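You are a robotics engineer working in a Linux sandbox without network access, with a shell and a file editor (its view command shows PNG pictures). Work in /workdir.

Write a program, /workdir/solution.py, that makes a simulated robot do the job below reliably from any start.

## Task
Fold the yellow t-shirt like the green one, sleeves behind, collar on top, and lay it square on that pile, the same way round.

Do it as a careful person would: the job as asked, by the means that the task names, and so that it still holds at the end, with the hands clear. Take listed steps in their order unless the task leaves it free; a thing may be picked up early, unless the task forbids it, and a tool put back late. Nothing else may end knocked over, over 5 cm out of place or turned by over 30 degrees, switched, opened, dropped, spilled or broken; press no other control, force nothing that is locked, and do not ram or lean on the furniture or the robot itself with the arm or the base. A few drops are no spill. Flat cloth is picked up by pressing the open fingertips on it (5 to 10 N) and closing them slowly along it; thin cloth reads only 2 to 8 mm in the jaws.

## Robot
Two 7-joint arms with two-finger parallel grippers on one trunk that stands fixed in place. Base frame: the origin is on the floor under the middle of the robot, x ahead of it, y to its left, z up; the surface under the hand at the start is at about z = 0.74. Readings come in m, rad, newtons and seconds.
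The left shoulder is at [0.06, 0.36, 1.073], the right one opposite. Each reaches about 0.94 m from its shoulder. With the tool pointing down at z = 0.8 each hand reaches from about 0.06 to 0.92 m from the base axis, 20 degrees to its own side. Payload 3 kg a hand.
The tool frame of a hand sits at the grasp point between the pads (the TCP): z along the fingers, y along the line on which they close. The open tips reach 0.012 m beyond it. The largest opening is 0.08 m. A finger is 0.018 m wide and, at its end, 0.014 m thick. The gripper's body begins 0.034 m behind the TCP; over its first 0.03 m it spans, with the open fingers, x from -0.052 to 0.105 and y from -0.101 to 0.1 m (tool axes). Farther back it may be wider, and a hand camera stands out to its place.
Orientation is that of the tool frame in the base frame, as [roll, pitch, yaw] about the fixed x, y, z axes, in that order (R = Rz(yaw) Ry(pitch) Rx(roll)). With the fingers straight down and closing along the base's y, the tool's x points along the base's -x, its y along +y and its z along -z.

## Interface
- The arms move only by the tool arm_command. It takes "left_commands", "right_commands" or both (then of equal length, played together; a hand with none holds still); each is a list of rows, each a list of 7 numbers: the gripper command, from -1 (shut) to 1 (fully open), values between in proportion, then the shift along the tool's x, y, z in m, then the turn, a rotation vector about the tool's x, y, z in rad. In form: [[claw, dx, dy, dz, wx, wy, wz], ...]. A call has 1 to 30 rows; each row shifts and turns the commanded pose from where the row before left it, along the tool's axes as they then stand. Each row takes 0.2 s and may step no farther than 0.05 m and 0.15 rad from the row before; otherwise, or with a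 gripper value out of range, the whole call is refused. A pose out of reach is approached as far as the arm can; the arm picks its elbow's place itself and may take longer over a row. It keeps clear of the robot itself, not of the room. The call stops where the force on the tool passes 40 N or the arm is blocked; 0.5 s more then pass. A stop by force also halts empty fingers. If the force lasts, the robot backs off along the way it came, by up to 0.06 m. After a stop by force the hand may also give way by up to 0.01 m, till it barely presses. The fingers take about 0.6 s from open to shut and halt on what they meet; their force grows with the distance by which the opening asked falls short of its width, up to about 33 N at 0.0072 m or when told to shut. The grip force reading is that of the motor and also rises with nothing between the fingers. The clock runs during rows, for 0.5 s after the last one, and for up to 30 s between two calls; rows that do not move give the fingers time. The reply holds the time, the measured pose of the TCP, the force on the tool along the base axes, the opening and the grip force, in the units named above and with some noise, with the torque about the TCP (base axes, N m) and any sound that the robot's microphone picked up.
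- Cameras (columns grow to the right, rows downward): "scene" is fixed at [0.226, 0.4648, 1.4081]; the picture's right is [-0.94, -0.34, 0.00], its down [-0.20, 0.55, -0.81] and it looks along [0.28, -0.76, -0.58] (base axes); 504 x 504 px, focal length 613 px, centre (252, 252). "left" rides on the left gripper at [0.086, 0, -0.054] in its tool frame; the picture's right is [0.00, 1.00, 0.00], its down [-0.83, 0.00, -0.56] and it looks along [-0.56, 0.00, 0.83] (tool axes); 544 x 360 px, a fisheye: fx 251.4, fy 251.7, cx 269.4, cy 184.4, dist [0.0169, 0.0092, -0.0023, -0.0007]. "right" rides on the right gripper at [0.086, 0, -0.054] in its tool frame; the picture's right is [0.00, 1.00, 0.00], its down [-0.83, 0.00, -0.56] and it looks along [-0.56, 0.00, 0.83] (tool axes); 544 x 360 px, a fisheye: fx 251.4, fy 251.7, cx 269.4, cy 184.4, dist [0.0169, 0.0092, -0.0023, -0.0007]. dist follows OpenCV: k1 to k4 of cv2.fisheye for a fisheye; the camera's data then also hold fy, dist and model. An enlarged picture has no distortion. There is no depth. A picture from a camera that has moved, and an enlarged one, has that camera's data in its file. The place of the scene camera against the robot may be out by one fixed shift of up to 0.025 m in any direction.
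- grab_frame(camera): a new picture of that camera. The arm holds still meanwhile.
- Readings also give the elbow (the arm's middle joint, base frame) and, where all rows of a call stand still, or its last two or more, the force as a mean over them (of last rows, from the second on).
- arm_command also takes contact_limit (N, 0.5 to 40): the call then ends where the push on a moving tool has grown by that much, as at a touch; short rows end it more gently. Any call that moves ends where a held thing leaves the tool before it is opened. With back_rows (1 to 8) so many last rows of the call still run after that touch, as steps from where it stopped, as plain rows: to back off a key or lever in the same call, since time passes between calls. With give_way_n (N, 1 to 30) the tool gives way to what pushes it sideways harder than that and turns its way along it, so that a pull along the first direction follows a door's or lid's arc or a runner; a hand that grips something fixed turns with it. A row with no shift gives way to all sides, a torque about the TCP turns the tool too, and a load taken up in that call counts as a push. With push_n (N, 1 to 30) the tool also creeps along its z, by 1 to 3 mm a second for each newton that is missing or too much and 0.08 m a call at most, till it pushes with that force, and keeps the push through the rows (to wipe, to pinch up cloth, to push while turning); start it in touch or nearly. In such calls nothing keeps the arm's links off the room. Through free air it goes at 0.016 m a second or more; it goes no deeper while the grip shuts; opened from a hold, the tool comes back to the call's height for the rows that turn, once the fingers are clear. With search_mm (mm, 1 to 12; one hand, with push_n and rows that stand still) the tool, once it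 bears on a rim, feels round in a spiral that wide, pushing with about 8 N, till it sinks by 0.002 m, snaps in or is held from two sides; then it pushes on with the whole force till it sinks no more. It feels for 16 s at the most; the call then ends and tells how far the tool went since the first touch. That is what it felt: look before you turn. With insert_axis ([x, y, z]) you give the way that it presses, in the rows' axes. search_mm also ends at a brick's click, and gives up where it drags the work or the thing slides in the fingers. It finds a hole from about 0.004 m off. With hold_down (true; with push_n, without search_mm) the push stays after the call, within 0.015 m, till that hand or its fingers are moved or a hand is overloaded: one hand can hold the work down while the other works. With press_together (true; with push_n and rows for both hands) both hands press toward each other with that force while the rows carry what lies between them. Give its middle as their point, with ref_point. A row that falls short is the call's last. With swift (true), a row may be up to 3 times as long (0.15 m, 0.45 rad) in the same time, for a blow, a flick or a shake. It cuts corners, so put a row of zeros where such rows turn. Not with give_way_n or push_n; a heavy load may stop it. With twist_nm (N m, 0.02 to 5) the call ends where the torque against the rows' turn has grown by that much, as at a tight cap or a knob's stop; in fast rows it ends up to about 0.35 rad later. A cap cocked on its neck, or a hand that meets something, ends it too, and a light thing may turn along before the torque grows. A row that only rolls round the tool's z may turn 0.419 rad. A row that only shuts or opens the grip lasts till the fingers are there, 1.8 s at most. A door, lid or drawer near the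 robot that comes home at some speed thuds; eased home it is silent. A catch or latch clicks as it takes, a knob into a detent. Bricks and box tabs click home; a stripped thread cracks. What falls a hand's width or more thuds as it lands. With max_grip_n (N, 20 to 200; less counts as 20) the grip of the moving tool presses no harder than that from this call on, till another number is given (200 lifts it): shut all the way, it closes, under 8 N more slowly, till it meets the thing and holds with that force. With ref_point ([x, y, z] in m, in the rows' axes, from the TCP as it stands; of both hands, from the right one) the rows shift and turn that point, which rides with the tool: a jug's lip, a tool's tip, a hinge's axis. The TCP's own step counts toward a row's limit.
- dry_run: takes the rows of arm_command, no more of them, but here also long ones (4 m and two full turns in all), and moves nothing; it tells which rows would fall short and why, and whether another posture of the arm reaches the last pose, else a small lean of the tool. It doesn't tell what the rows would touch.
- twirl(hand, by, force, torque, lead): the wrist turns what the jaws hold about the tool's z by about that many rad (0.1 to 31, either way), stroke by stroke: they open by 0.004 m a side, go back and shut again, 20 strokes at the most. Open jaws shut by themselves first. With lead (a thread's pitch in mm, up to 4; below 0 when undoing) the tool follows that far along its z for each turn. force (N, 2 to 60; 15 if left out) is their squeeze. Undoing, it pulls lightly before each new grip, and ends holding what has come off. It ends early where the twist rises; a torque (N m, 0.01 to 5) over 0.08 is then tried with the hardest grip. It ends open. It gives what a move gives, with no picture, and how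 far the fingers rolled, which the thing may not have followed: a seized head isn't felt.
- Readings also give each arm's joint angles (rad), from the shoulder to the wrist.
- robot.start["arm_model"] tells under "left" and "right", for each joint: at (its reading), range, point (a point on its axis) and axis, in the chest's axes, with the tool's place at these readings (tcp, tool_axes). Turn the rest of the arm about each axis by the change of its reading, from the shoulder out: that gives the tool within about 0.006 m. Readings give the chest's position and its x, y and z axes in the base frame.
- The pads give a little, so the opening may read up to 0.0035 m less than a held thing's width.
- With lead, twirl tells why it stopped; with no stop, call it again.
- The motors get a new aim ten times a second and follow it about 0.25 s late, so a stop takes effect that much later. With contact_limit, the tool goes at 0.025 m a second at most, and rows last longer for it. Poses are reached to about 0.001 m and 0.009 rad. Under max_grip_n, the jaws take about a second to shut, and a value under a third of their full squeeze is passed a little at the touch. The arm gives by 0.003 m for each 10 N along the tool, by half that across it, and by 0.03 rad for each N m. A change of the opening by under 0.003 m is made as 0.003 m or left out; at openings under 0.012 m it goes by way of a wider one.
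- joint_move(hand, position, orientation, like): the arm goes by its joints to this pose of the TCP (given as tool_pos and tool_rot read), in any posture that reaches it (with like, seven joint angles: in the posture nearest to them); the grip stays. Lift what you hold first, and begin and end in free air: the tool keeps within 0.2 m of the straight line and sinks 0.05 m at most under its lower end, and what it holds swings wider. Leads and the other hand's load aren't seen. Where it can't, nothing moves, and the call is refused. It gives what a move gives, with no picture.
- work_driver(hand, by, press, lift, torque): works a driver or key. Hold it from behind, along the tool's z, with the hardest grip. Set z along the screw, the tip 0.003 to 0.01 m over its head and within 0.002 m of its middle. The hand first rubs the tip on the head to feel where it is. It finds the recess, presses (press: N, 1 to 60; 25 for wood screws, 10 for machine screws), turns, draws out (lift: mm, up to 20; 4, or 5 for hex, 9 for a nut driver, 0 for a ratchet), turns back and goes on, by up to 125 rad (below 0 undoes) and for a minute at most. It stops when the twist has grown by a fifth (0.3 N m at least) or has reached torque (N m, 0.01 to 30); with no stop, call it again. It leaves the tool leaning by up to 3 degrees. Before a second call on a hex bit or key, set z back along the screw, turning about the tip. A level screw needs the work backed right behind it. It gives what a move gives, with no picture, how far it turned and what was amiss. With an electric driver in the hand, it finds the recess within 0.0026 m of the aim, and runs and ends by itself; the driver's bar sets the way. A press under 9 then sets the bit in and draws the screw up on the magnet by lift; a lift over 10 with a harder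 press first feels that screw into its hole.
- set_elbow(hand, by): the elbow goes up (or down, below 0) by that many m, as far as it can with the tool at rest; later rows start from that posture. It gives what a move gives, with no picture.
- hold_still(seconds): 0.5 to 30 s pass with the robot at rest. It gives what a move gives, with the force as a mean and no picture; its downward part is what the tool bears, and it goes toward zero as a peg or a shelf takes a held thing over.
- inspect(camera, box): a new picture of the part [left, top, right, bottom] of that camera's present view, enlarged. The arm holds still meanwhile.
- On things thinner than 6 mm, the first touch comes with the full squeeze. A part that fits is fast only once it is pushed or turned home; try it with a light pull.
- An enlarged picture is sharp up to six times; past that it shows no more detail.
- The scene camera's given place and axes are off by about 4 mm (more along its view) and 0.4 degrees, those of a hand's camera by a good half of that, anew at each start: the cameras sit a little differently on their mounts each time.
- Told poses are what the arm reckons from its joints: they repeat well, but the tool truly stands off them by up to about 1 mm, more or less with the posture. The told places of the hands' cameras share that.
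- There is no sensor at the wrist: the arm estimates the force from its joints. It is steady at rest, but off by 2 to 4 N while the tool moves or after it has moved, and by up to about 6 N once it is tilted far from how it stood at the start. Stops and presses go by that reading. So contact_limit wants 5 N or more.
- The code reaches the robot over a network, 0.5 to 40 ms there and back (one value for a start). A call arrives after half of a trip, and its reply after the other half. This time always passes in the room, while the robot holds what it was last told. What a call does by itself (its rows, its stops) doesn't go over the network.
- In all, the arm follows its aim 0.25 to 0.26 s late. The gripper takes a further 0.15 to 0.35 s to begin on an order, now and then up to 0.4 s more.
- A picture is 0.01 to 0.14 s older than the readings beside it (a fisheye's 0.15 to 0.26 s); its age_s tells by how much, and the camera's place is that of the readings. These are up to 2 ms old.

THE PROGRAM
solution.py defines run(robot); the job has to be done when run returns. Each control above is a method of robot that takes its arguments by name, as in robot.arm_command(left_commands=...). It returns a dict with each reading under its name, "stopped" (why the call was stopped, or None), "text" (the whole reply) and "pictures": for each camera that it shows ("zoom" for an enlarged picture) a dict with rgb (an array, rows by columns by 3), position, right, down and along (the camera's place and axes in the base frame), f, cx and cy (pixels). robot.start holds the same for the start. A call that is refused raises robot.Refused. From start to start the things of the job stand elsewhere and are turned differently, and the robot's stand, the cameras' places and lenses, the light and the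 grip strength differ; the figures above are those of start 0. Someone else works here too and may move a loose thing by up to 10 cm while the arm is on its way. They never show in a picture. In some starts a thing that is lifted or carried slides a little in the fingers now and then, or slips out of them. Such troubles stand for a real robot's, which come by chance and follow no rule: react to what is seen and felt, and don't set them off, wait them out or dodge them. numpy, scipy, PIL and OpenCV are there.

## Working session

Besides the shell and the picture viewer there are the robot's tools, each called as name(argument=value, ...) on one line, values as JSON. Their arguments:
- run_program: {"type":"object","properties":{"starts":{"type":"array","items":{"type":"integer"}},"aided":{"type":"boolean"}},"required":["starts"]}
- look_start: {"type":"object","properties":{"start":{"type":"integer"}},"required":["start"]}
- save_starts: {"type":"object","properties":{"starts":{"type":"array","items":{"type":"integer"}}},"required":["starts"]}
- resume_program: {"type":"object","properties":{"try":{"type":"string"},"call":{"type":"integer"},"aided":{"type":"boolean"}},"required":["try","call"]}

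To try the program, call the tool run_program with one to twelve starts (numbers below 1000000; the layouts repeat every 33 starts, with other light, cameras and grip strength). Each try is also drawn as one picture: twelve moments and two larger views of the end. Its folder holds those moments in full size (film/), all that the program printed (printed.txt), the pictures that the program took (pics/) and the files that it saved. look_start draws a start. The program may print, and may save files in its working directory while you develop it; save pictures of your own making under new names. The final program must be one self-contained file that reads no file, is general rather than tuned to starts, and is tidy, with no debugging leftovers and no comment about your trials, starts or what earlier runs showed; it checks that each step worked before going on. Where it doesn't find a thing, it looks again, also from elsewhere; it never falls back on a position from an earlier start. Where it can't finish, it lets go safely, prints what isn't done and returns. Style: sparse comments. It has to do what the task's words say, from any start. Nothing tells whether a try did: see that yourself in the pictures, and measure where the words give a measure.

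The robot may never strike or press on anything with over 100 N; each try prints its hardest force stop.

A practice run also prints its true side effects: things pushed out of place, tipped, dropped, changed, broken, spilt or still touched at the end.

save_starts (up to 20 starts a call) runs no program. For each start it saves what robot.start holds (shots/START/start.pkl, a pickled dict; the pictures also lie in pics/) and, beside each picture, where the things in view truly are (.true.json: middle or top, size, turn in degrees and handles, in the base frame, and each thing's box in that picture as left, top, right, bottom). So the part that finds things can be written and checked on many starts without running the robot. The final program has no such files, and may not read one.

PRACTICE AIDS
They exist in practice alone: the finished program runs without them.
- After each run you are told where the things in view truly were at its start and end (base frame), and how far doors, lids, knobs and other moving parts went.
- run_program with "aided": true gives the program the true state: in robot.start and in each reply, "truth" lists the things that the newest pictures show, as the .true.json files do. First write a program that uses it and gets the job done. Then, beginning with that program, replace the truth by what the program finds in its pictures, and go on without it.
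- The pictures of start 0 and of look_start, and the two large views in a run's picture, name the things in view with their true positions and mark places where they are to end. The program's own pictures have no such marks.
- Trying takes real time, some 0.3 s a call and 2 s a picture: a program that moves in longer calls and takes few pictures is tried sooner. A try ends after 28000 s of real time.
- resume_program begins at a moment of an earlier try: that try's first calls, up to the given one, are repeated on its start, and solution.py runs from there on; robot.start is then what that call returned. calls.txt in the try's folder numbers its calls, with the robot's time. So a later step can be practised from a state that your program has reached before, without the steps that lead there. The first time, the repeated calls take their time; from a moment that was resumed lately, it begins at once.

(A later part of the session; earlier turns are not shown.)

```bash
        if not pinch(g, poses):
            continue
        holds += 1
        if back_up and not ready and site.edge <= 0.37:
            crease = max(crease, site.edge + 0.17)
        lay(g, site, held, crease)
        if ready:
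            fold_over(g, {h: held[h][1] - FOLD + ROLL for h in HANDS}, np.array([1.0, 0]))
            return way * np.pi / 2
        release(g, HANDS)
    raise Trouble("the shirt would not lie flat")


def fold_line(m, F, side, s):
    """How far the outline lies from the middle line there."""
    Q = F.into(GRID[m])
    return (side * Q[np.abs(Q[:, 0] - s) < 0.025, 1]).max(initial=0)


def fold_far_side(g, site, angle):
    near = 1 if angle > 0 else -1
    for _ in range(3):
        m, pics = view(g, site, "one")
        F, score = fit_pattern(m, folded(near), angle)
        lines = np.array([fold_line(m, F, near, s) for s in (0.07, 0.22, 0.38)])
        bare, stray = misfit(m, F.out(folded(near)))
        grip = side_spots(site, m, F, -near)
        note("one", score, F.origin, np.degrees(F.angle), "lines", lines, "bare/stray cm2", 1e4 * bare, 1e4 * stray, grip and grip[2])  #D
        if not grip or np.abs(lines - FOLD).max() > 0.022 or bare > 0.0025 or stray > 0.002:
            raise Trouble("the first fold is untidy")
        poses, held, _ = grip
        if pinch(g, poses):
            line = {h: FOLD + (FOLD - np.interp(held[h][0], (0.07, 0.22, 0.38), lines)) / 2 for h in HANDS}
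            fold_over(g, {h: held[h][1] + BITE / 4 - line[h] + ROLL for h in HANDS}, near * perp(F.axis))
            site.shirt = F.out([LENGTH / 2, 0])
            return
    raise Trouble("the far side could not be pinched")


def find_strip(g, site, angle):
    """The frame of the strip on its middle line, and its width at the shoulders."""
    m, pics = view(g, site, "strip")
    F, score = fit_pattern(m, folded(1, -1), angle)
    stations = np.array([0.06, 0.14, 0.22, 0.30, 0.38])
    left, right = (np.array([fold_line(m, F, k, s) for s in stations]) for k in (1, -1))
    slope, offset = np.polyfit(stations, (left - right) / 2, 1)
    F = Frame(F.out([0, offset]), F.angle + slope)
    bare, stray = misfit(m, F.out(folded(1, -1)))
    note("strip", score, F.origin, np.degrees(F.angle), "widths", left + right, "bare/stray cm2", 1e4 * bare, 1e4 * stray)  #D
    if np.abs(left + right - 2 * FOLD).max() > 0.03 or bare > 0.0015 or stray > 0.001:
        raise Trouble("the side folds are untidy")
    return F, left[0] + right[0]


# ---------------------------------------------------------------- sliding the pile

def stroke(g, site, goal, pull):
    """Slides the pile toward the goal with two fingertips on one of its sides; tells whether there was one to use."""
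    pile, width = site.pile, 0.07
    need = goal - pile.origin
    for k in sorted(range(4), key=lambda k: -toward(pile.angle + k * np.pi / 2) @ need)[:2]:
        facing = pile.angle + k * np.pi / 2
        normal, depth = toward(facing), PILE[k % 2] + (0.024, 0.017)[k % 2]
        skew = np.clip(wrap(heading(need) - facing), -0.4, 0.4)
        camera_ahead = pull and (normal[1] > 0.5 or normal[0] < -0.5)
        yaw = (facing + np.pi * camera_ahead + 4.0) % (2 * np.pi) - 4.0
        yaw += 2 * np.pi * (yaw < -2.3)
        R = down(yaw, -0.2 if camera_ahead else -0.38)
        while abs(skew) > 0.02 and (pile.origin - depth * toward(facing + skew) / np.cos(skew))[1] < site.wall + 0.037:
            skew *= 0.8
        way = toward(facing + skew)
        start = pile.origin - depth * way / np.cos(skew)
        start[1] = max(start[1], site.wall + (0.034 if camera_ahead else 0.16))
        length = need @ way
        if length > 0.012 and span("right", [*start, 0.763], R) < STRETCH + 0.012:
            break
    else:
        return False
    note("stroke", k, start, way, length, np.degrees(yaw))  #D
    above = [start[0], max(start[1], site.wall + 0.13), 0.88]
    g.swing(above, R, -0.18, [1.1, 0.7, -1.1, 2.3, 0.9, 0.7, np.clip(-yaw - 0.6, -3, 1.8)])
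    g.route({"right": ([*start + [0, 0.02], 0.83], R, claw_of(width))}, speed=0.15)
    g.route({"right": ([*start, 0.81],)}, {"right": ([*start, 0.764],)}, speed=0.05, spin=0.5, contact_limit=12)
    g.log("  down")  #D
    end = start + way * (length + (depth - PILE[k % 2] - 0.011) / np.cos(skew))
    g.route({"right": ([*end, 0.764],)}, speed=0.07)
    g.log("  slid")  #D
    g.route({"right": ([*end - 0.015 * way, 0.77],)}, {"right": ([*end - 0.015 * way, 0.88],)}, speed=0.2)
    site.pile = Frame(pile.origin + length * way, pile.angle)
    return True


def pair(centre, z, angle, gap, roll=0.0, tilts=(-0.2, -0.2), claw=None):
    """Both hands side by side, facing along `angle`."""
    across = perp(toward(angle))
    return {h: ([*(centre + SIDE[h] * gap / 2 * across), z], turn([*across, 0], roll) @ down(angle - SIDE[h] * np.pi / 2, tilt), claw)
            for h, tilt in zip(HANDS, tilts)}


def facing_pile(pile):
    """The heading of the hands over the pile, and 1 where the collar lies that way."""
    way = 1 if pile.axis[0] > 0 else -1
    return heading(way * pile.axis), way


def doubling(pile, gap):
    """Legs that hang the strip over the pile, lay its lower half, and bring the upper half back over it."""
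    angle, way = facing_pile(pile)

    def at(s, height, roll):
        return pair(pile.out([s, 0]), PILE_TOP + height, angle, gap, way * roll, (-0.42, -0.06))
    return ([at(0.04, 0.44, 0)], [at(0.04, 0.41, 0), at(-0.005, 0.37, 0.1), at(-0.13, 0.24, 0.4)],
            [at(-0.12 + 0.18 * np.sin(a), 0.035 + 0.19 * np.cos(a), 0.4) for a in np.radians([15, 35, 55, 72, 90])])


def strain(site, pile):
    """By how much the hands would be short of reach or of room at a pile in that place."""
    angle, _ = facing_pile(pile)
    poses = [pair(pile.out([s, 0]), PILE_TOP + z, angle, 0.17, roll, (-0.42, -0.06)) for s, z, roll in ((0.04, 0.44, -0.45), (-0.13, 0.24, 0), (0.06, 0.035, 0))]
    return (max(0, *(span("left", *leg["left"][:2]) - STRETCH for leg in poses))
            + max(0, *(site.wall + 0.165 - leg["right"][0][1] for leg in poses)))


def pile_goal(site, obstacle=None):
    """The nearest place for the pile that both hands reach and that is clear of the obstacle's points."""
    here = site.pile

    def cost(shift):
        pile = Frame(here.origin + shift, here.angle)
        over = max(0, min(site.edge + 0.005, corners(here)[:, 0].min()) - corners(pile)[:, 0].min())
        crowd = 0 if obstacle is None else max(0, 0.022 - off_pile(pile, obstacle).min())
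        return norm(shift) + 10 * strain(site, pile) + 30 * (over + crowd) + 0.6 * max(0, 0.48 - pile.origin[0])
    return here.origin + min((np.array([a, b]) for a in np.arange(-0.18, 0.061, 0.02) for b in np.arange(0, 0.26, 0.015)), key=cost)


def strip_place(site, way):
    """The y for the middle of the shirt that leaves room for the pile; way is 1 with the collar toward it."""
    low = max(site.low, corners(Frame(pile_goal(site), site.pile.angle))[:, 1].max() + 0.012)
    return min(low + (0.075 if way > 0 else 0.04) + LENGTH / 2, site.high - 0.015 - LENGTH / 2)


def fetch_pile(g, site, F):
    """Slides the pile into the reach of both hands; tells whether it had to."""
    obstacle = F.out(rim(np.array([[-0.045, 0.1], [LENGTH, 0.1], [LENGTH, -0.1], [-0.045, -0.1]]))[0])
    for k in range(5):
        meant = site.pile
        find_pile(g, site)
        if k == 0 and site.home:
            site.home = Frame(site.home.origin + site.pile.origin - meant.origin, site.home.angle)
        goal = pile_goal(site, obstacle)
        note("goal", goal, "strain", strain(site, site.pile))  #D
        if strain(site, site.pile) < 0.012 or norm(goal - site.pile.origin) < 0.012:
            break
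        site.home = site.home or site.pile
        try:
            if not stroke(g, site, goal, True):
                break
        except Trouble:
            g.route({"right": (g.pos("right") + [0, 0.004, 0.1],)}, speed=0.1, slack=0.05)
    if strain(site, site.pile) > 0.05:
        raise Trouble("the pile could not be brought within reach")


def find_stack(g, site):
    """Close-up and mask of the pile with whatever lies on it."""
    pic = over_pile(g, site, z=1.2)
    seen = colours(pic, PILE_TOP + 0.012)
    return pic, ndimage.binary_fill_holes(biggest(opened(seen["yellow"] | seen["green"], 3)))


def return_pile(g, site):
    """Slides the pile back to where it stood; returns how far from there it ends."""
    def seen():
        m = find_stack(g, site)[1]
        return rectangle(m)[0] if 0.03 < area(m) < 0.07 else None
    if site.home is None:
        return 0.0
    first, before = site.pile, seen()
    for _ in range(4):
        if norm(site.home.origin - site.pile.origin) < 0.02 or not stroke(g, site, site.home.origin, False):
            break
        after = before and seen()
        if after:
            spin = wrap(2 * (after.angle - before.angle)) / 2
            site.pile = Frame(first.origin + after.origin - before.origin, first.angle + spin)
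        note("back", site.pile.origin, np.degrees(site.pile.angle), "home", site.home.origin, np.degrees(site.home.angle))  #D
    return norm(site.home.origin - site.pile.origin)


# ---------------------------------------------------------------- onto the pile

def lift_strip(g, site, angle):
    """Hangs the strip by its shoulders; returns the hands' middle, heading and gap."""
    way = facing_pile(site.pile)[1]
    for _ in range(3):
        F, width = find_strip(g, site, angle)
        facing, gap, centre = heading(way * F.axis), max(width - 0.04, 0.15), F.out([0.02, 0])
        g.hurry(pair(centre, 1.0, facing, gap + 0.12, claw=claw_of(BITE)))
        if pinch(g, {h: (np.array(p[:2]), R) for h, (p, R, _) in pair(centre, 0, facing, gap).items()}):
            break
        g.hurry(pair(centre, 1.0, facing, gap + 0.12))
    else:
        raise Trouble("the shoulders could not be pinched")
    g.route(*[pair(centre + s * F.axis, z, facing, gap + more) for s, z, more in ((0.03, 0.85, 0.004), (0.15, 1.05, 0.012), (0.22, 1.2, 0.018))], speed=0.2, slack=0.03)
    g.log("  hung")  #D
    check_hold(g, HANDS)
    return centre + 0.22 * F.axis, facing, gap + 0.018


def stack(g, site, angle):
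    centre, facing, gap = lift_strip(g, site, angle)
    final = facing_pile(site.pile)[0]
    beside = np.array([np.clip(site.pile.origin[0], 0.55, 0.62), site.pile.origin[1] + 0.2])
    g.route(*[pair(centre + k * (beside - centre), 1.2 + 0.02 * k, facing + k * (final - facing), gap) for k in (0.25, 0.5, 0.75, 1)],
            speed=0.15, spin=0.8, slack=0.03)
    g.log("  turned")  #D
    seen = pile_frame(biggest(opened(np.any([colours(g.picture(h, tag="turned"), PILE_TOP - 0.004)["green"] for h in HANDS], 0), 5)))
    note("  pile seen", seen and seen.origin, site.pile.origin)  #D
    if seen and norm(seen.origin - site.pile.origin) > 0.018:
        if site.home:
            site.home = Frame(site.home.origin + seen.origin - site.pile.origin, site.home.angle)
        site.pile = seen
        if strain(site, seen) > 0.03:
            raise Trouble("the pile was moved out of reach")
    g.swing(g.pos("right"), g.aim["right"], -0.33, [-0.2, -0.1, 0.6, 1.8, 0, 1.3, -1.2])
    g.log("  swung")  #D
    hang, lower, upper = doubling(site.pile, gap)
    g.route(*hang, {"rows": 3}, speed=0.12, spin=0.8, slack=0.03)
    check_hold(g, HANDS)
    g.route(*lower, speed=0.13, slack=0.03)
    g.log("  lower")  #D
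    g.route(*upper, speed=0.13, slack=0.03)
    g.log("  upper")  #D
    site.shirt = site.pile.origin
    release(g, HANDS, 0.01 * site.pile.axis)
    g.hurry({"left": (g.pos("left") + [0, 0.2, 0.2],), "right": (g.pos("right") + [0, 0.04, 0.15],)})


def flaw(g, site):
    """How far the packet's outline is from the pile's, at worst."""
    pic = over_pile(g, site, z=1.2)
    m = cloth_mask([pic], PILE_TOP + 0.012)
    if area(m) < 0.02:
        return 1.0
    Q = site.pile.into(GRID[m])
    edges = np.r_[Q.max(0) - PILE, -Q.min(0) - PILE]
    bare, stray = misfit(m, corners(site.pile), 0.02)
    neck = neckline([pic], Frame(site.pile.out([Q[:, 0].max(), 0]), site.pile.angle + np.pi), PILE_TOP + 0.02)
    note("packet edges", edges, "bare/stray", 1e4 * bare, 1e4 * stray, "neck", neck, [t for t in g.robot.grab_frame(camera="right").get("truth") or [] if "t-shirt" in t["name"]])  #D
    return max(np.abs(edges).max(), 0.03 * (bare > 0.001))


def fold_and_stack(g, site, tries):
    angle = fold_near_side(g, site, tries)
    fold_far_side(g, site, angle)
    fetch_pile(g, site, find_strip(g, site, angle)[0])
    stack(g, site, angle)
    if flaw(g, site) > 0.025:
        return  #D
        raise Trouble("the shirt does not lie square on the pile")


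def run(robot):
    g = Rig(robot)
    try:
        site = Site(g)
        find_pile(g, site)
    except Trouble as why:
        print(f"Not done, nothing was touched: {why}.")
        return
    tries = iter(range(20))
    problem = None
    for _ in range(8):
        try:
            fold_and_stack(g, site, tries)
            problem = None
            break
        except Trouble as why:
            problem = why
            note("TROUBLE", why)  #D
            let_go(g, site)
    try:
        off = return_pile(g, site)
        g.tuck_right()
        g.hurry({h: (None, None, 1.0) for h in HANDS} | {"left": ([0.4, 0.3, 1.2], outward("left"), 1.0)})
        if off > 0.04:
            print(f"Not done: the pile is {100 * off:.0f} cm from where it stood.")
    except Trouble as why:
        let_go(g, site)
        print(f"Not done: the pile may not be back in its place: {why}.")
    g.log("end")  #D
    print(f"Not done: the shirt is not folded on the pile: {problem}." if problem else "The shirt lies folded on the pile.")
EOF
cat > dev/rigid.py <<'EOF'


def run(robot):
    g = Rig(robot)
    site = Site(g)
    find_pile(g, site)
    heap = GRID[cloth_mask([g.picture("left", tag="heap"), g.picture("right", tag="heap")], 0.77)]
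    note("free goal", pile_goal(site), "strip at", strip_place(site, 1), strip_place(site, -1))
    try:
        class F:
            out = staticmethod(lambda q: heap[::20])
        try:
            fetch_pile(g, site, F)
        except Trouble as e:
            note("TROUBLE", e)
        real = site.pile
        site.pile = Frame(pile_goal(site), real.angle)
        way = 1 if real.origin[0] * 1000 % 2 < 1 else -1
        y = strip_place(site, way)
        crease = max(0.44 - 0.012 * way, site.edge + 0.025)
        F = Frame([crease + FOLD, y - way * LENGTH / 2], way * np.pi / 2)
        site.shirt = F.out([0.2, 0])
        note("dry fold", way, site.pile.origin, F.origin)
        g.hurry({h: ([np.clip(site.shirt[0], 0.48, 0.62), y + SIDE[h] * 0.17, 1.17], outward(h), 1.0) for h in HANDS})
        facing, gap, centre = F.angle, 0.152, F.out([0.02, 0])
        g.hurry(pair(centre, 1.0, facing, gap + 0.12, claw=claw_of(BITE)), pair(centre, 0.86, facing, gap))
        g.log("shoulders")
        g.route(*[pair(centre + s * F.axis, z, facing, gap + more) for s, z, more in ((0.03, 0.87, 0.004), (0.15, 1.05, 0.012), (0.22, 1.2, 0.018))], speed=0.3, slack=0.03)
        centre, gap = centre + 0.22 * F.axis, gap + 0.018
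        final = facing_pile(site.pile)[0]
        beside = np.array([np.clip(site.pile.origin[0], 0.55, 0.62), site.pile.origin[1] + 0.2])
        g.route(*[pair(centre + k * (beside - centre), 1.2 + 0.02 * k, facing + k * (final - facing), gap) for k in (0.25, 0.5, 0.75, 1)], speed=0.15, spin=0.8, slack=0.03)
        g.log("turned")
        note(g.now["right_joint angles"])
        try:
            g.swing(g.pos("right"), g.aim["right"], -0.33, [-0.2, -0.1, 0.6, 1.8, 0, 1.3, -1.2])
        except Trouble as e:
            note("TROUBLE", e)
        g.log("swung")
        hang, lower, upper = doubling(site.pile, gap)
        for leg in hang + lower + upper[:-1]:
            g.route(leg, speed=0.2, slack=0.03)
            g.log("leg")
        g.hurry({"left": (g.pos("left") + [0, 0.2, 0.2],), "right": (g.pos("right") + [0, 0.04, 0.15],)})
        site.pile = real
    except Trouble as e:
        note("TROUBLE", e)
        site.pile = real
        let_go(g, site)
    note("off", return_pile(g, site))
    g.tuck_right()
    g.log("end")
EOF
cat dev/sol.py dev/rigid.py > solution.py
cat > dev/t2.py <<'EOF'
import sys,time; sys.path.insert(0,'/workdir/dev')
import os,pickle; os.chdir('/tmp/f')
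from sol import *
import sol
sol.note=lambda *a: print(*[np.round(v,3).tolist() if isinstance(v,(float,np.floating,np.ndarray)) else v for v in a])
L=lambda f: pickle.load(open('/workdir/'+f,'rb'))
for s,e in [(0,.234),(1,.436),(7,.288),(8,.434),(11,.336),(14,.428),(17,.232),(18,.526),(22,.228),(25,.336),(26,.282),(32,.38)]:
    pic=L(f'runs/018_start{s}/v004_pile_rz.pkl')
    c=colours(pic,0.778); m=biggest(opened(c['green'],5))
    site=Site.__new__(Site); site.edge=e; site.pile=pile_frame(m); site.wall={0:-.54,1:-.638,7:-.586,8:-.534,11:-.538,14:-.538,17:-.588,18:-.634,22:-.586,25:-.54,26:-.64,32:-.63}[s]; site.high=site.wall+0.995
    t=time.time(); goal=pile_goal(site)
    print(s,[(t['centre'][:2],t['yaw']+90) for t in pic['truth'] if 'green' in t['name']],site.pile.origin.round(3),np.degrees(site.pile.angle).round(1),'shift',(goal-site.pile.origin).round(3),'strain',round(strain(site,site.pile),3),round(strain(site,Frame(goal,site.pile.angle)),3),'y',round(strip_place(site,1),3),round(strip_place(site,-1),3),round(time.time()-t,2))
EOF
python3 dev/t2.py
```

```text
   pile [0.416, -0.33] 175.03 [0.216, 0.18] notch [-0.001, 0.01]
0 [([0.417, -0.329], -6.0)] [ 0.421 -0.33 ] -5.0 shift [0.04  0.045] strain 0.045 0 y 0.121 0.086 0.2
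   pile [0.641, -0.439] 36.027 [0.219, 0.179] notch [0.01, -0.001]
1 [([0.641, -0.439], 34.0)] [ 0.645 -0.436] 36.0 shift [-0.02  0.12] strain 0.201 0 y 0.127 0.095 0.2
   pile [0.54, -0.423] 20.556 [0.219, 0.18] notch [0.011, -0.001]
7 [([0.539, -0.424], 19.0)] [ 0.545 -0.421] 20.6 shift [-0.     0.135] strain 0.149 0 y 0.145 0.11 0.21
   pile [0.598, -0.372] 169.216 [0.209, 0.18] notch [-0.001, 0.008]
8 [([0.599, -0.378], -11.0)] [ 0.603 -0.373] -10.8 shift [-0.02   0.105] strain 0.175 0 y 0.149 0.114 0.21
   pile [0.542, -0.35] 12.339 [0.216, 0.179] notch [0.009, -0.001]
11 [([0.544, -0.348], 11.0)] [ 0.547 -0.349] 12.3 shift [-0.    0.09] strain 0.086 0 y 0.16 0.125 0.21
   pile [0.706, -0.357] 160.201 [0.213, 0.177] notch [-0.0, 0.01]
14 [([0.712, -0.358], -22.0)] [ 0.711 -0.359] -19.8 shift [-0.12   0.135] strain 0.263 0.001 y 0.206 0.171 0.2
   pile [0.445, -0.419] 165.964 [0.216, 0.179] notch [-0.001, 0.01]
17 [([0.446, -0.42], -16.0)] [ 0.45 -0.42] -14.0 shift [0.04  0.105] strain 0.113 0 y 0.106 0.071 0.21
   pile [0.746, -0.381] 171.634 [0.213, 0.178] notch [-0.002, 0.01]
18 [([0.75, -0.384], -10.0)] [ 0.751 -0.381] -8.4 shift [-0.08   0.225] strain 0.193 0 y 0.131 0.131 0.2
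   pile [0.418, -0.377] 164.932 [0.214, 0.177] notch [-0.001, 0.011]
22 [([0.421, -0.379], -17.0)] [ 0.423 -0.379] -15.1 shift [0.04 0.06] strain 0.055 0 y 0.104 0.069 0.2
   pile [0.517, -0.382] 174.289 [0.211, 0.181] notch [-0.002, 0.008]
25 [([0.519, -0.384], -6.0)] [ 0.522 -0.382] -5.7 shift [-0.     0.105] strain 0.11 0 y 0.13 0.095 0.2
   pile [0.454, -0.444] 8.13 [0.213, 0.178] notch [0.009, -0.001]
26 [([0.456, -0.441], 7.0)] [ 0.459 -0.443] 8.1 shift [0.02  0.075] strain 0.075 0 y 0.043 0.008 0.18
   pile [0.588, -0.452] 24.228 [0.214, 0.176] notch [0.01, -0.001]
32 [([0.589, -0.455], 23.0)] [ 0.592 -0.45 ] 24.2 shift [-0.    0.12] strain 0.186 0 y 0.106 0.071 0.2
```

```bash
cd /workdir && ls && ls dev && wc -l dev/sol.py dev/rigid.py && sed -n 1,420p dev/sol.py
```

```text
dev
pics
runs
shots
solution.py
start0
base.py
e1.py
e10.py
e11.py
e12.py
e2.py
e3.py
e4.py
e5.py
e6.py
e7.py
e8.py
e9.py
fake.py
kin.py
lay.py
m1.png
m2.png
mont.py
pk.py
pv.py
rigid.py
sol.py
t1.py
t2.py
tools.py
vis.py
zv.py
 1068 dev/sol.py
   52 dev/rigid.py
 1120 total
"""Folds the yellow t-shirt and lays it on the pile of folded ones.

The heap is strung out and spread, laid on its front and folded in from both sides. The pile is
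slid to where both hands reach it, the shirt is doubled onto it, and the pile is slid back.
"""
import pickle, time  #D
import cv2
import numpy as np
from scipy import ndimage
from scipy.optimize import least_squares, minimize
from scipy.spatial.transform import Rotation as Rot

HANDS = ("left", "right")
SIDE = {"left": 1, "right": -1}
UP = np.array([0.0, 0.0, 1.0])
TABLE, PILE_TOP, CHEST = 0.74, 0.782, 1.073
PILE = np.array([0.1145, 0.0945])  # half length and half width
TIP = 0.012  # the fingertips beyond the TCP
STRETCH = 0.70  # farthest the wrist goes from the shoulder
BITE = 0.036  # opening of the fingers for a pinch
FOLD = 0.095  # the side folds from the shirt's middle line
ROLL = 0.006  # a fold bulges beyond its line by this much

# Half outline of the open shirt: distance from the neck toward the hem, and from the middle line.
HALF = np.array([[0.016, 0], [0.012, 0.03], [0, 0.055], [0.035, 0.135], [0.115, 0.25], [0.195, 0.193],
                 [0.18, 0.158], [0.43, 0.158], [0.43, 0]])
CUFF, HEM = HALF[4], HALF[7]
LENGTH = HEM[0]
PATTERN = np.vstack([HALF, HALF[-2:0:-1] * [1, -1]])

# Grid of the top views.
RES, X0, X1, Y0, Y1 = 0.002, 0.1, 1.2, -0.7, 0.8
GRID = np.stack(np.meshgrid(np.arange(X1, X0, -RES), np.arange(Y1, Y0, -RES), indexing="ij"), -1)


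class Trouble(Exception):
    pass


def note(*a):  #D
    with open("log.txt", "a") as f:  #D
        print(*[np.round(v, 3).tolist() if isinstance(v, (float, np.floating, np.ndarray)) else v for v in a], file=f)  #D
#D
#D
# ---------------------------------------------------------------- geometry

def norm(v):
    return np.linalg.norm(v, axis=-1)


def unit(v):
    return np.asarray(v, float) / (norm(v) + 1e-12)


def perp(v):
    return np.array([-v[1], v[0]])


def heading(v):
    return np.arctan2(v[1], v[0])


def toward(angle):
    return np.array([np.cos(angle), np.sin(angle)])


def wrap(angle):
    return (angle + np.pi) % (2 * np.pi) - np.pi


def turn(axis, angle):
    return Rot.from_rotvec(unit(axis) * angle).as_matrix()


def rotvec(R, S):
    return Rot.from_matrix(R.T @ S).as_rotvec()


class Frame:
    def __init__(self, origin, angle):
        self.origin, self.angle, self.axis = np.asarray(origin, float), wrap(angle), toward(angle)
        self.axes = np.array([self.axis, perp(self.axis)])

    def out(self, q):
        return self.origin + np.asarray(q, float) @ self.axes

    def into(self, p):
        return (np.asarray(p, float) - self.origin) @ self.axes.T


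def corners(pile):
    return pile.out(PILE * [[1, 1], [1, -1], [-1, -1], [-1, 1]])


def off_pile(pile, p):
    return norm(np.maximum(np.abs(pile.into(p)) - PILE, 0))


# ---------------------------------------------------------------- the arms

def down(yaw=0.0, tilt=0.0):
    """Fingers down; yaw 0 has the camera on the robot's side; a tilt above 0 raises the camera."""
    return turn(UP, yaw) @ np.diag([-1.0, 1.0, -1.0]) @ turn([0, 1, 0], tilt)


def outward(h):
    return down(-SIDE[h] * np.pi / 2)


def claw_of(width):
    return width / 0.04 - 1


def shoulder(h):
    return np.array([0.06, 0.36 * SIDE[h], CHEST])


def span(h, p, R):
    """Distance from the shoulder to the wrist."""
    z = R[:, 2]
    arm = np.asarray(p, float) - 0.207 * z - shoulder(h)
    fore = unit(arm) - 0.35 * UP
    return norm(arm - 0.088 * unit(fore - z * (fore @ z)))


def lean(h, p, R):
    """R, with the fingers leant away from the shoulder as far as the reach requires."""
    if span(h, p, R) < STRETCH:
        return R
    axis = np.cross(p - shoulder(h), UP)
    lo, hi = 0.0, 0.9 + np.clip(1.3 * (p[2] - 0.85), 0, 0.6)
    for _ in range(8):
        mid = (lo + hi) / 2
        lo, hi = (lo, mid) if span(h, p, turn(axis, mid) @ R) < STRETCH else (mid, hi)
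    return turn(axis, hi) @ R


def reaches(h, p, R):
    p = np.asarray(p, float)
    return span(h, p, lean(h, p, R)) < STRETCH + 0.003


def chain(model, q):
    """Elbow, tool position and tool rotation at these joint angles."""
    R, t, joints = np.eye(3), CHEST * UP, []
    for axis, p, angle in zip(model["axis"], np.array(model["point"]), q - np.array(model["at"])):
        joints.append(R @ p + t)
        S = turn(axis, angle)
        R, t = R @ S, t + R @ (p - S @ p)
    return joints[3], R @ model["tcp"] + t, R @ np.transpose(model["tool_axes"])


class Rig:
    def __init__(self, robot):
        self.robot, self.now = robot, robot.start
        self.claw = {h: min(claw_of(self.width(h)), 1.0) for h in HANDS}
        self.claw = {h: c if c > -0.6 else -1.0 for h, c in self.claw.items()}  #D
        self.aim = {h: self.rot(h) for h in HANDS}
        self.n, self.t0 = 0, time.time()  #D

    def pos(self, h):
        return np.array(self.now[h + "_tool_pos"], float)

    def rot(self, h):
        return Rot.from_euler("xyz", self.now[h + "_tool_rot"]).as_matrix()

    def width(self, h):
        return self.now[h + "_width"]

    def holds(self, h):
        return self.claw[h] == -1 and self.width(h) > 0.0008

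    def ask(self, name, **kw):
        try:
            return getattr(self.robot, name)(**kw)
        except self.robot.Refused as why:
            raise Trouble(f"{name} was refused: {why}")

    def call(self, name, **kw):
        self.now = self.ask(name, **kw)
        self.worst = min(getattr(self, "worst", 0), self.clearance())  #D
        return self.now["stopped"]

    def clearance(self):  #D
        model, q = self.robot.start["arm_model"]["right"], np.array(self.now["right_joint angles"])  #D
        R, t, P, A = np.eye(3), CHEST * UP, [], []  #D
        for axis, p, angle in zip(model["axis"], np.array(model["point"]), q - np.array(model["at"])):  #D
            P.append(R @ p + t); A.append(R @ axis); S = turn(axis, angle); R, t = R @ S, t + R @ (p - S @ p)  #D
        return min(P[3][1] - 0.06 * abs(A[3][1]) - 0.06, (P[5] - 0.085 * A[5])[1] - 0.047)  #D
#D
    def log(self, tag=""):  #D
        r = self.now  #D
        s = f"{tag} t={r['clock']:.1f}/{time.time()-self.t0:.0f}"  #D
        for h in HANDS:  #D
            s += f" | {h[0]} {np.round(self.pos(h),3)} F{r[h+'_force']} w{r[h+'_width']}"  #D
        note(s, "el", round(r["right_elbow"][1], 2), "arm", round(getattr(self, "worst", 0), 3))  #D
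        self.worst = 0  #D
#D
    def keep(self, pic, tag, r):  #D
        self.n += 1  #D
        state = {k: v for k, v in self.now.items() if k not in ("pictures", "text", "truth", "arm_model")}  #D
        pickle.dump(dict(pic, truth=r.get("truth"), state=state), open(f"v{self.n:03d}_{tag}.pkl", "wb"))  #D
#D
    def plan(self, legs, speed, spin):
        """A leg is {hand: (position, rotation, claw)}, where None keeps a value, with its own "speed" or "rows"."""
        hands = [h for h in HANDS if any(h in leg for leg in legs)]
        at = {h: (self.pos(h), self.aim[h], self.claw[h]) for h in hands}
        path = [{h: (self.pos(h), self.rot(h), self.claw[h]) for h in hands}]
        for leg in legs:
            goal, n = {}, leg.get("rows", 1)
            for h in hands:
                p, R, c = (a if b is None else b for a, b in zip(at[h], (*leg.get(h, ()), None, None, None)))
                goal[h] = np.asarray(p, float), R, c
                n = max(n, norm(p - at[h][0]) / (0.2 * leg.get("speed", speed)), norm(rotvec(at[h][1], R)) / (0.2 * spin))
            for s in np.linspace(0, 1, int(np.ceil(n)) + 1)[1:]:
                row, last = {}, path[-1]
                for h in hands:
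                    (p, R, _), (q, S, c) = at[h], goal[h]
                    p = p + s * (q - p)
                    row[h] = p, lean(h, p, R @ Rot.from_rotvec(s * rotvec(R, S)).as_matrix()), c
                w = {h: rotvec(last[h][1], row[h][1]) for h in hands}
                for k in np.linspace(0, 1, int(max(map(norm, w.values())) / (0.22 * spin)) + 2)[1:]:
                    path.append({h: (last[h][0] + k * (row[h][0] - last[h][0]),
                                     last[h][1] @ Rot.from_rotvec(k * w[h]).as_matrix(), row[h][2]) for h in hands})
            at = goal
        return path, at

    def route(self, *legs, speed=0.24, spin=1.3, slack=0.015, **options):
        path, end = self.plan(legs, speed, spin)
        for i in range(0, len(path) - 1, 30):
            part = [{h: (self.pos(h), self.rot(h)) for h in end}] + path[i + 1:i + 31]
            rows = {h + "_commands": [[float(v) for v in (b[h][2], *a[h][1].T @ (b[h][0] - a[h][0]), *rotvec(a[h][1], b[h][1]))]
                                      for a, b in zip(part, part[1:])] for h in end}
            text = self.ask("dry_run", **rows)["text"]
            if "short" in text: note("   dry", text[:300].replace("\n", " / "))  #D
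            if "other arm" in text:
                raise Trouble("the arms would meet")
            swift = any(norm(r[1:4]) > 0.0495 or norm(r[4:]) > 0.149 for v in rows.values() for r in v)
            stopped = self.call("arm_command", **rows, swift=swift, **options)
            self.claw.update({h: part[-1][h][2] for h in end})
            if stopped or max(norm(self.pos(h) - part[-1][h][0]) for h in end) > slack:
                note("   !!", [np.round(part[-1][h][0], 3) for h in end], [l[:200] for l in self.now["text"].split("\n") if not l.startswith(("left_", "right_", "chest", "clock"))])  #D
                self.log("trouble")  #D
                self.aim.update({h: self.rot(h) for h in end})
                raise Trouble(stopped or "a pose was out of reach")
        self.aim.update({h: end[h][1] for h in end})

    def hurry(self, *legs):
        self.route(*legs, speed=0.45, spin=2.0, slack=0.03)

    def swing(self, p, R, elbow, near):
        """Takes the right arm there by its joints, with the elbow at that y, away from the wall."""
        model = self.robot.start["arm_model"]["right"]
        lo, hi = np.transpose(model["range"])
        p = np.asarray(p, float)
        S = lean("right", p, R)

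        def error(q):
            e, t, T = chain(model, q)
            return np.r_[10 * (t - p), 2 * rotvec(T, S), e[1] - elbow, 0.02 * (q - near)]
        like = least_squares(error, near, bounds=(lo + 0.1, hi - 0.1)).x
        stopped = self.call("joint_move", hand="right", position=p.tolist(),
                            orientation=Rot.from_matrix(S).as_euler("xyz").tolist(), like=like.tolist())
        note("   swing", like, self.now["right_joint angles"])  #D
        self.aim["right"] = self.rot("right") if stopped else R
        if stopped:
            raise Trouble(stopped)

    def tuck_right(self):
        self.swing([0.33, -0.30, 1.15], down(0.5), -0.33, [0, -0.9, 0.2, 2.6, 0.2, 1.4, -0.5])

    def picture(self, h, box=None, tag=""):
        if box is None:
            r = self.ask("grab_frame", camera=h)  #D
            self.keep(r["pictures"][h], f"{tag}_{h[0]}", r)  #D
            return r["pictures"][h]  #D
            return self.ask("grab_frame", camera=h)["pictures"][h]
        r = self.ask("inspect", camera=h, box=[int(b) for b in box])  #D
        self.keep(r["pictures"]["zoom"], f"{tag}_{h[0]}z", r)  #D
        return r["pictures"]["zoom"]  #D
        return self.ask("inspect", camera=h, box=[int(b) for b in box])["pictures"]["zoom"]

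    def close_up(self, h, pic, points, tag=""):
        """An enlarged picture that takes in these points."""
        size = pic["rgb"].shape[1::-1]
        uv = project(pic, points).clip(0, size)
        lo, hi = np.maximum(uv.min(0) - 14, 0), np.minimum(uv.max(0) + 14, size)
        return self.picture(h, [*lo, *hi], tag) if (hi - lo).min() > 40 else pic


# ---------------------------------------------------------------- pictures

def project(pic, points):
    d = np.asarray(points, float) - pic["position"]
    x, y, z = d @ pic["right"], d @ pic["down"], d @ pic["along"]
    if pic.get("model") == "fisheye":
        r = np.hypot(x, y) + 1e-12
        t = np.arctan2(r, z)
        s = np.where(t < 1.05, t * np.polyval([*pic["dist"][::-1], 1], t * t) / r, 1e6)
    else:
        s = np.where(z > 1e-3, 1 / np.maximum(z, 1e-3), 1e6)
    return np.stack([pic["cx"] + pic["f"] * x * s, pic["cy"] + pic.get("fy", pic["f"]) * y * s], -1)


def at_height(xy, z):
    return np.concatenate([xy, np.full(np.shape(xy)[:-1] + (1,), z)], -1)


def resample(pic, xy, z):
    uv = project(pic, at_height(xy, z)).clip(-9, 9999).astype(np.float32)
    return cv2.remap(pic["rgb"], uv[..., 0], uv[..., 1], cv2.INTER_LINEAR)


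def to_px(p):
    return (np.array([X1, Y1]) - p)[..., ::-1] / RES


def biggest(m):
    n, labels, stats, _ = cv2.connectedComponentsWithStats(m.astype(np.uint8))
    return labels == 1 + np.argmax(stats[1:, 4]) if n > 1 else labels > 0


def opened(m, k):
    return cv2.morphologyEx(m.astype(np.uint8), cv2.MORPH_OPEN, np.ones((k, k), np.uint8)) > 0


def area(m):
    return m.sum() * RES ** 2


def outline(m):
    c = max(cv2.findContours(m.astype(np.uint8), cv2.RETR_EXTERNAL, cv2.CHAIN_APPROX_NONE)[0], key=len)[:, 0]
    return GRID[c[:, 1], c[:, 0]]


def colours(pic, z):
    """Masks on the top view at that height; the table's wood is the reference for the colour cast."""
    f = np.log(cv2.GaussianBlur(resample(pic, GRID, z).astype(np.float32), (0, 0), 0.8) + 2)
    gr, bl, lum = f[..., 1] - f[..., 0], f[..., 2] - f[..., :2].mean(-1), f[..., 1]
    woody = (gr > -0.4) & (gr < 0) & (bl > -0.62) & (bl < -0.15) & (lum > 3.5)
    if woody.sum() < 100:
        raise Trouble("the table is not in view")
    gr, bl = gr - np.median(gr[woody]), bl - np.median(bl[woody])
    return dict(yellow=(bl < -0.36) & (gr > -0.27) & (gr < 0.1), green=(gr > 0.4) & (bl < 0.68), blueness=bl,
                wood=(np.abs(bl) < 0.25) & (np.abs(gr) < 0.12) & (lum > 2.5))


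def cloth_mask(pics, z=TABLE + 0.006):
    seen = [colours(p, z) for p in pics]
    m = np.any([s["yellow"] for s in seen], 0) & ~np.any([opened(s["wood"], 2) for s in seen], 0)
    return ndimage.binary_fill_holes(biggest(opened(m, 3)))


def depth_map(m):
    """Distance from the outline, positive inside."""
    inside, outside = (cv2.distanceTransform(k.astype(np.uint8), cv2.DIST_L2, 5) for k in (m, ~m))
    return RES * np.where(m, inside - 0.5, 0.5 - outside)


def sample(image, p):
    uv = to_px(p)
    return ndimage.map_coordinates(image, [uv[..., 1], uv[..., 0]], order=1, mode="nearest")


def filled(polygon):
    return cv2.fillPoly(np.zeros(GRID.shape[:2], np.uint8), [np.round(16 * to_px(polygon)).astype(np.int32)], 1, shift=4) > 0


def rim(polygon, step=0.008):
    """Points along a polygon and their outward normals."""
    points, normals = [], []
    sign = -np.sign(cv2.contourArea(polygon.astype(np.float32), True))
    for a, b in zip(polygon, np.roll(polygon, -1, 0)):
        n = int(round(norm(b - a) / step))
        points += [a + (b - a) * (k + 0.5) / n for k in range(n)]
        normals += [sign * perp(unit(b - a))] * n
    return np.array(points), np.array(normals)


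def folded(*sides):
    """The pattern with these sides folded in."""
    return np.c_[PATTERN[:, 0], PATTERN[:, 1].clip(-FOLD if -1 in sides else -1, FOLD if 1 in sides else 1)]


def fit_pattern(m, pattern=PATTERN, near=None):
    """The pose of the pattern that shares most outline with the mask and leaves little cloth outside."""
    depth, shape = depth_map(m), depth_map(filled(pattern + [0.4, 0]))
    points, normals = rim(pattern)
    cloth = GRID[::5, ::5][m[::5, ::5]]

    def score(origins, angle, band):
        axes = Frame([0, 0], angle).axes
        inner, outer = (np.clip(sample(depth, origins[:, None] + (points + s * band * normals) @ axes) / band, -1, 1) for s in (-1, 1))
        stray = np.clip(-sample(shape, (cloth - origins[:, None]) @ axes.T + [0.4, 0]) / 0.02, 0, 1)
        return (np.clip((inner - outer) / 2, 0, 1) ** 2).mean(1) - 1.5 * stray.mean(1)

    C = outline(m)
    N = (np.roll(C, -4, 0) - np.roll(C, 4, 0))[::3]
    N = np.sign(cv2.contourArea(C.astype(np.float32), True)) * np.c_[N[:, 1], -N[:, 0]] / (norm(N)[:, None] + 1e-9)
    guesses = []
    for angle in np.radians(np.arange(0, 360, 5)) if near is None else near + np.radians(np.arange(-20, 21, 4)):
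        axes = Frame([0, 0], angle).axes
        i, j = np.nonzero(N @ (normals @ axes).T > 0.94)
        votes = np.histogram2d(*(C[::3][i] - (points @ axes)[j]).T, bins=[np.arange(-0.3, 1.6, 0.01), np.arange(-1.1, 1.2, 0.01)])[0]
        votes = cv2.GaussianBlur(votes, (0, 0), 0.8)
        peaks = np.argwhere((votes == cv2.dilate(votes, np.ones((3, 3)))) & (votes >= 0.4 * votes.max()))
        origins = peaks[np.argsort(-votes[tuple(peaks.T)])[:8]] * 0.01 + [-0.295, -1.095]
        s = score(origins, angle, 0.012)
        guesses.append((s.max(), *origins[s.argmax()], angle))
    simplex = np.vstack([np.zeros(3), np.diag([0.008, 0.008, 0.04])])
    best = min((minimize(lambda v: -score(v[None, :2], v[2], 0.008)[0], guess[1:], method="Nelder-Mead",
                         options=dict(initial_simplex=guess[1:] + simplex, xatol=1e-3, fatol=2e-3))
                for guess in sorted(guesses)[-8:]), key=lambda fit: fit.fun)
    return Frame(best.x[:2], best.x[2]), -best.fun


def misfit(m, polygon, margin=0.012):
    """Area of the polygon that the cloth leaves bare, and of cloth outside it."""
    depth = depth_map(filled(polygon))
    return area(~m & (depth > margin)), area(m & (depth < -margin))
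```

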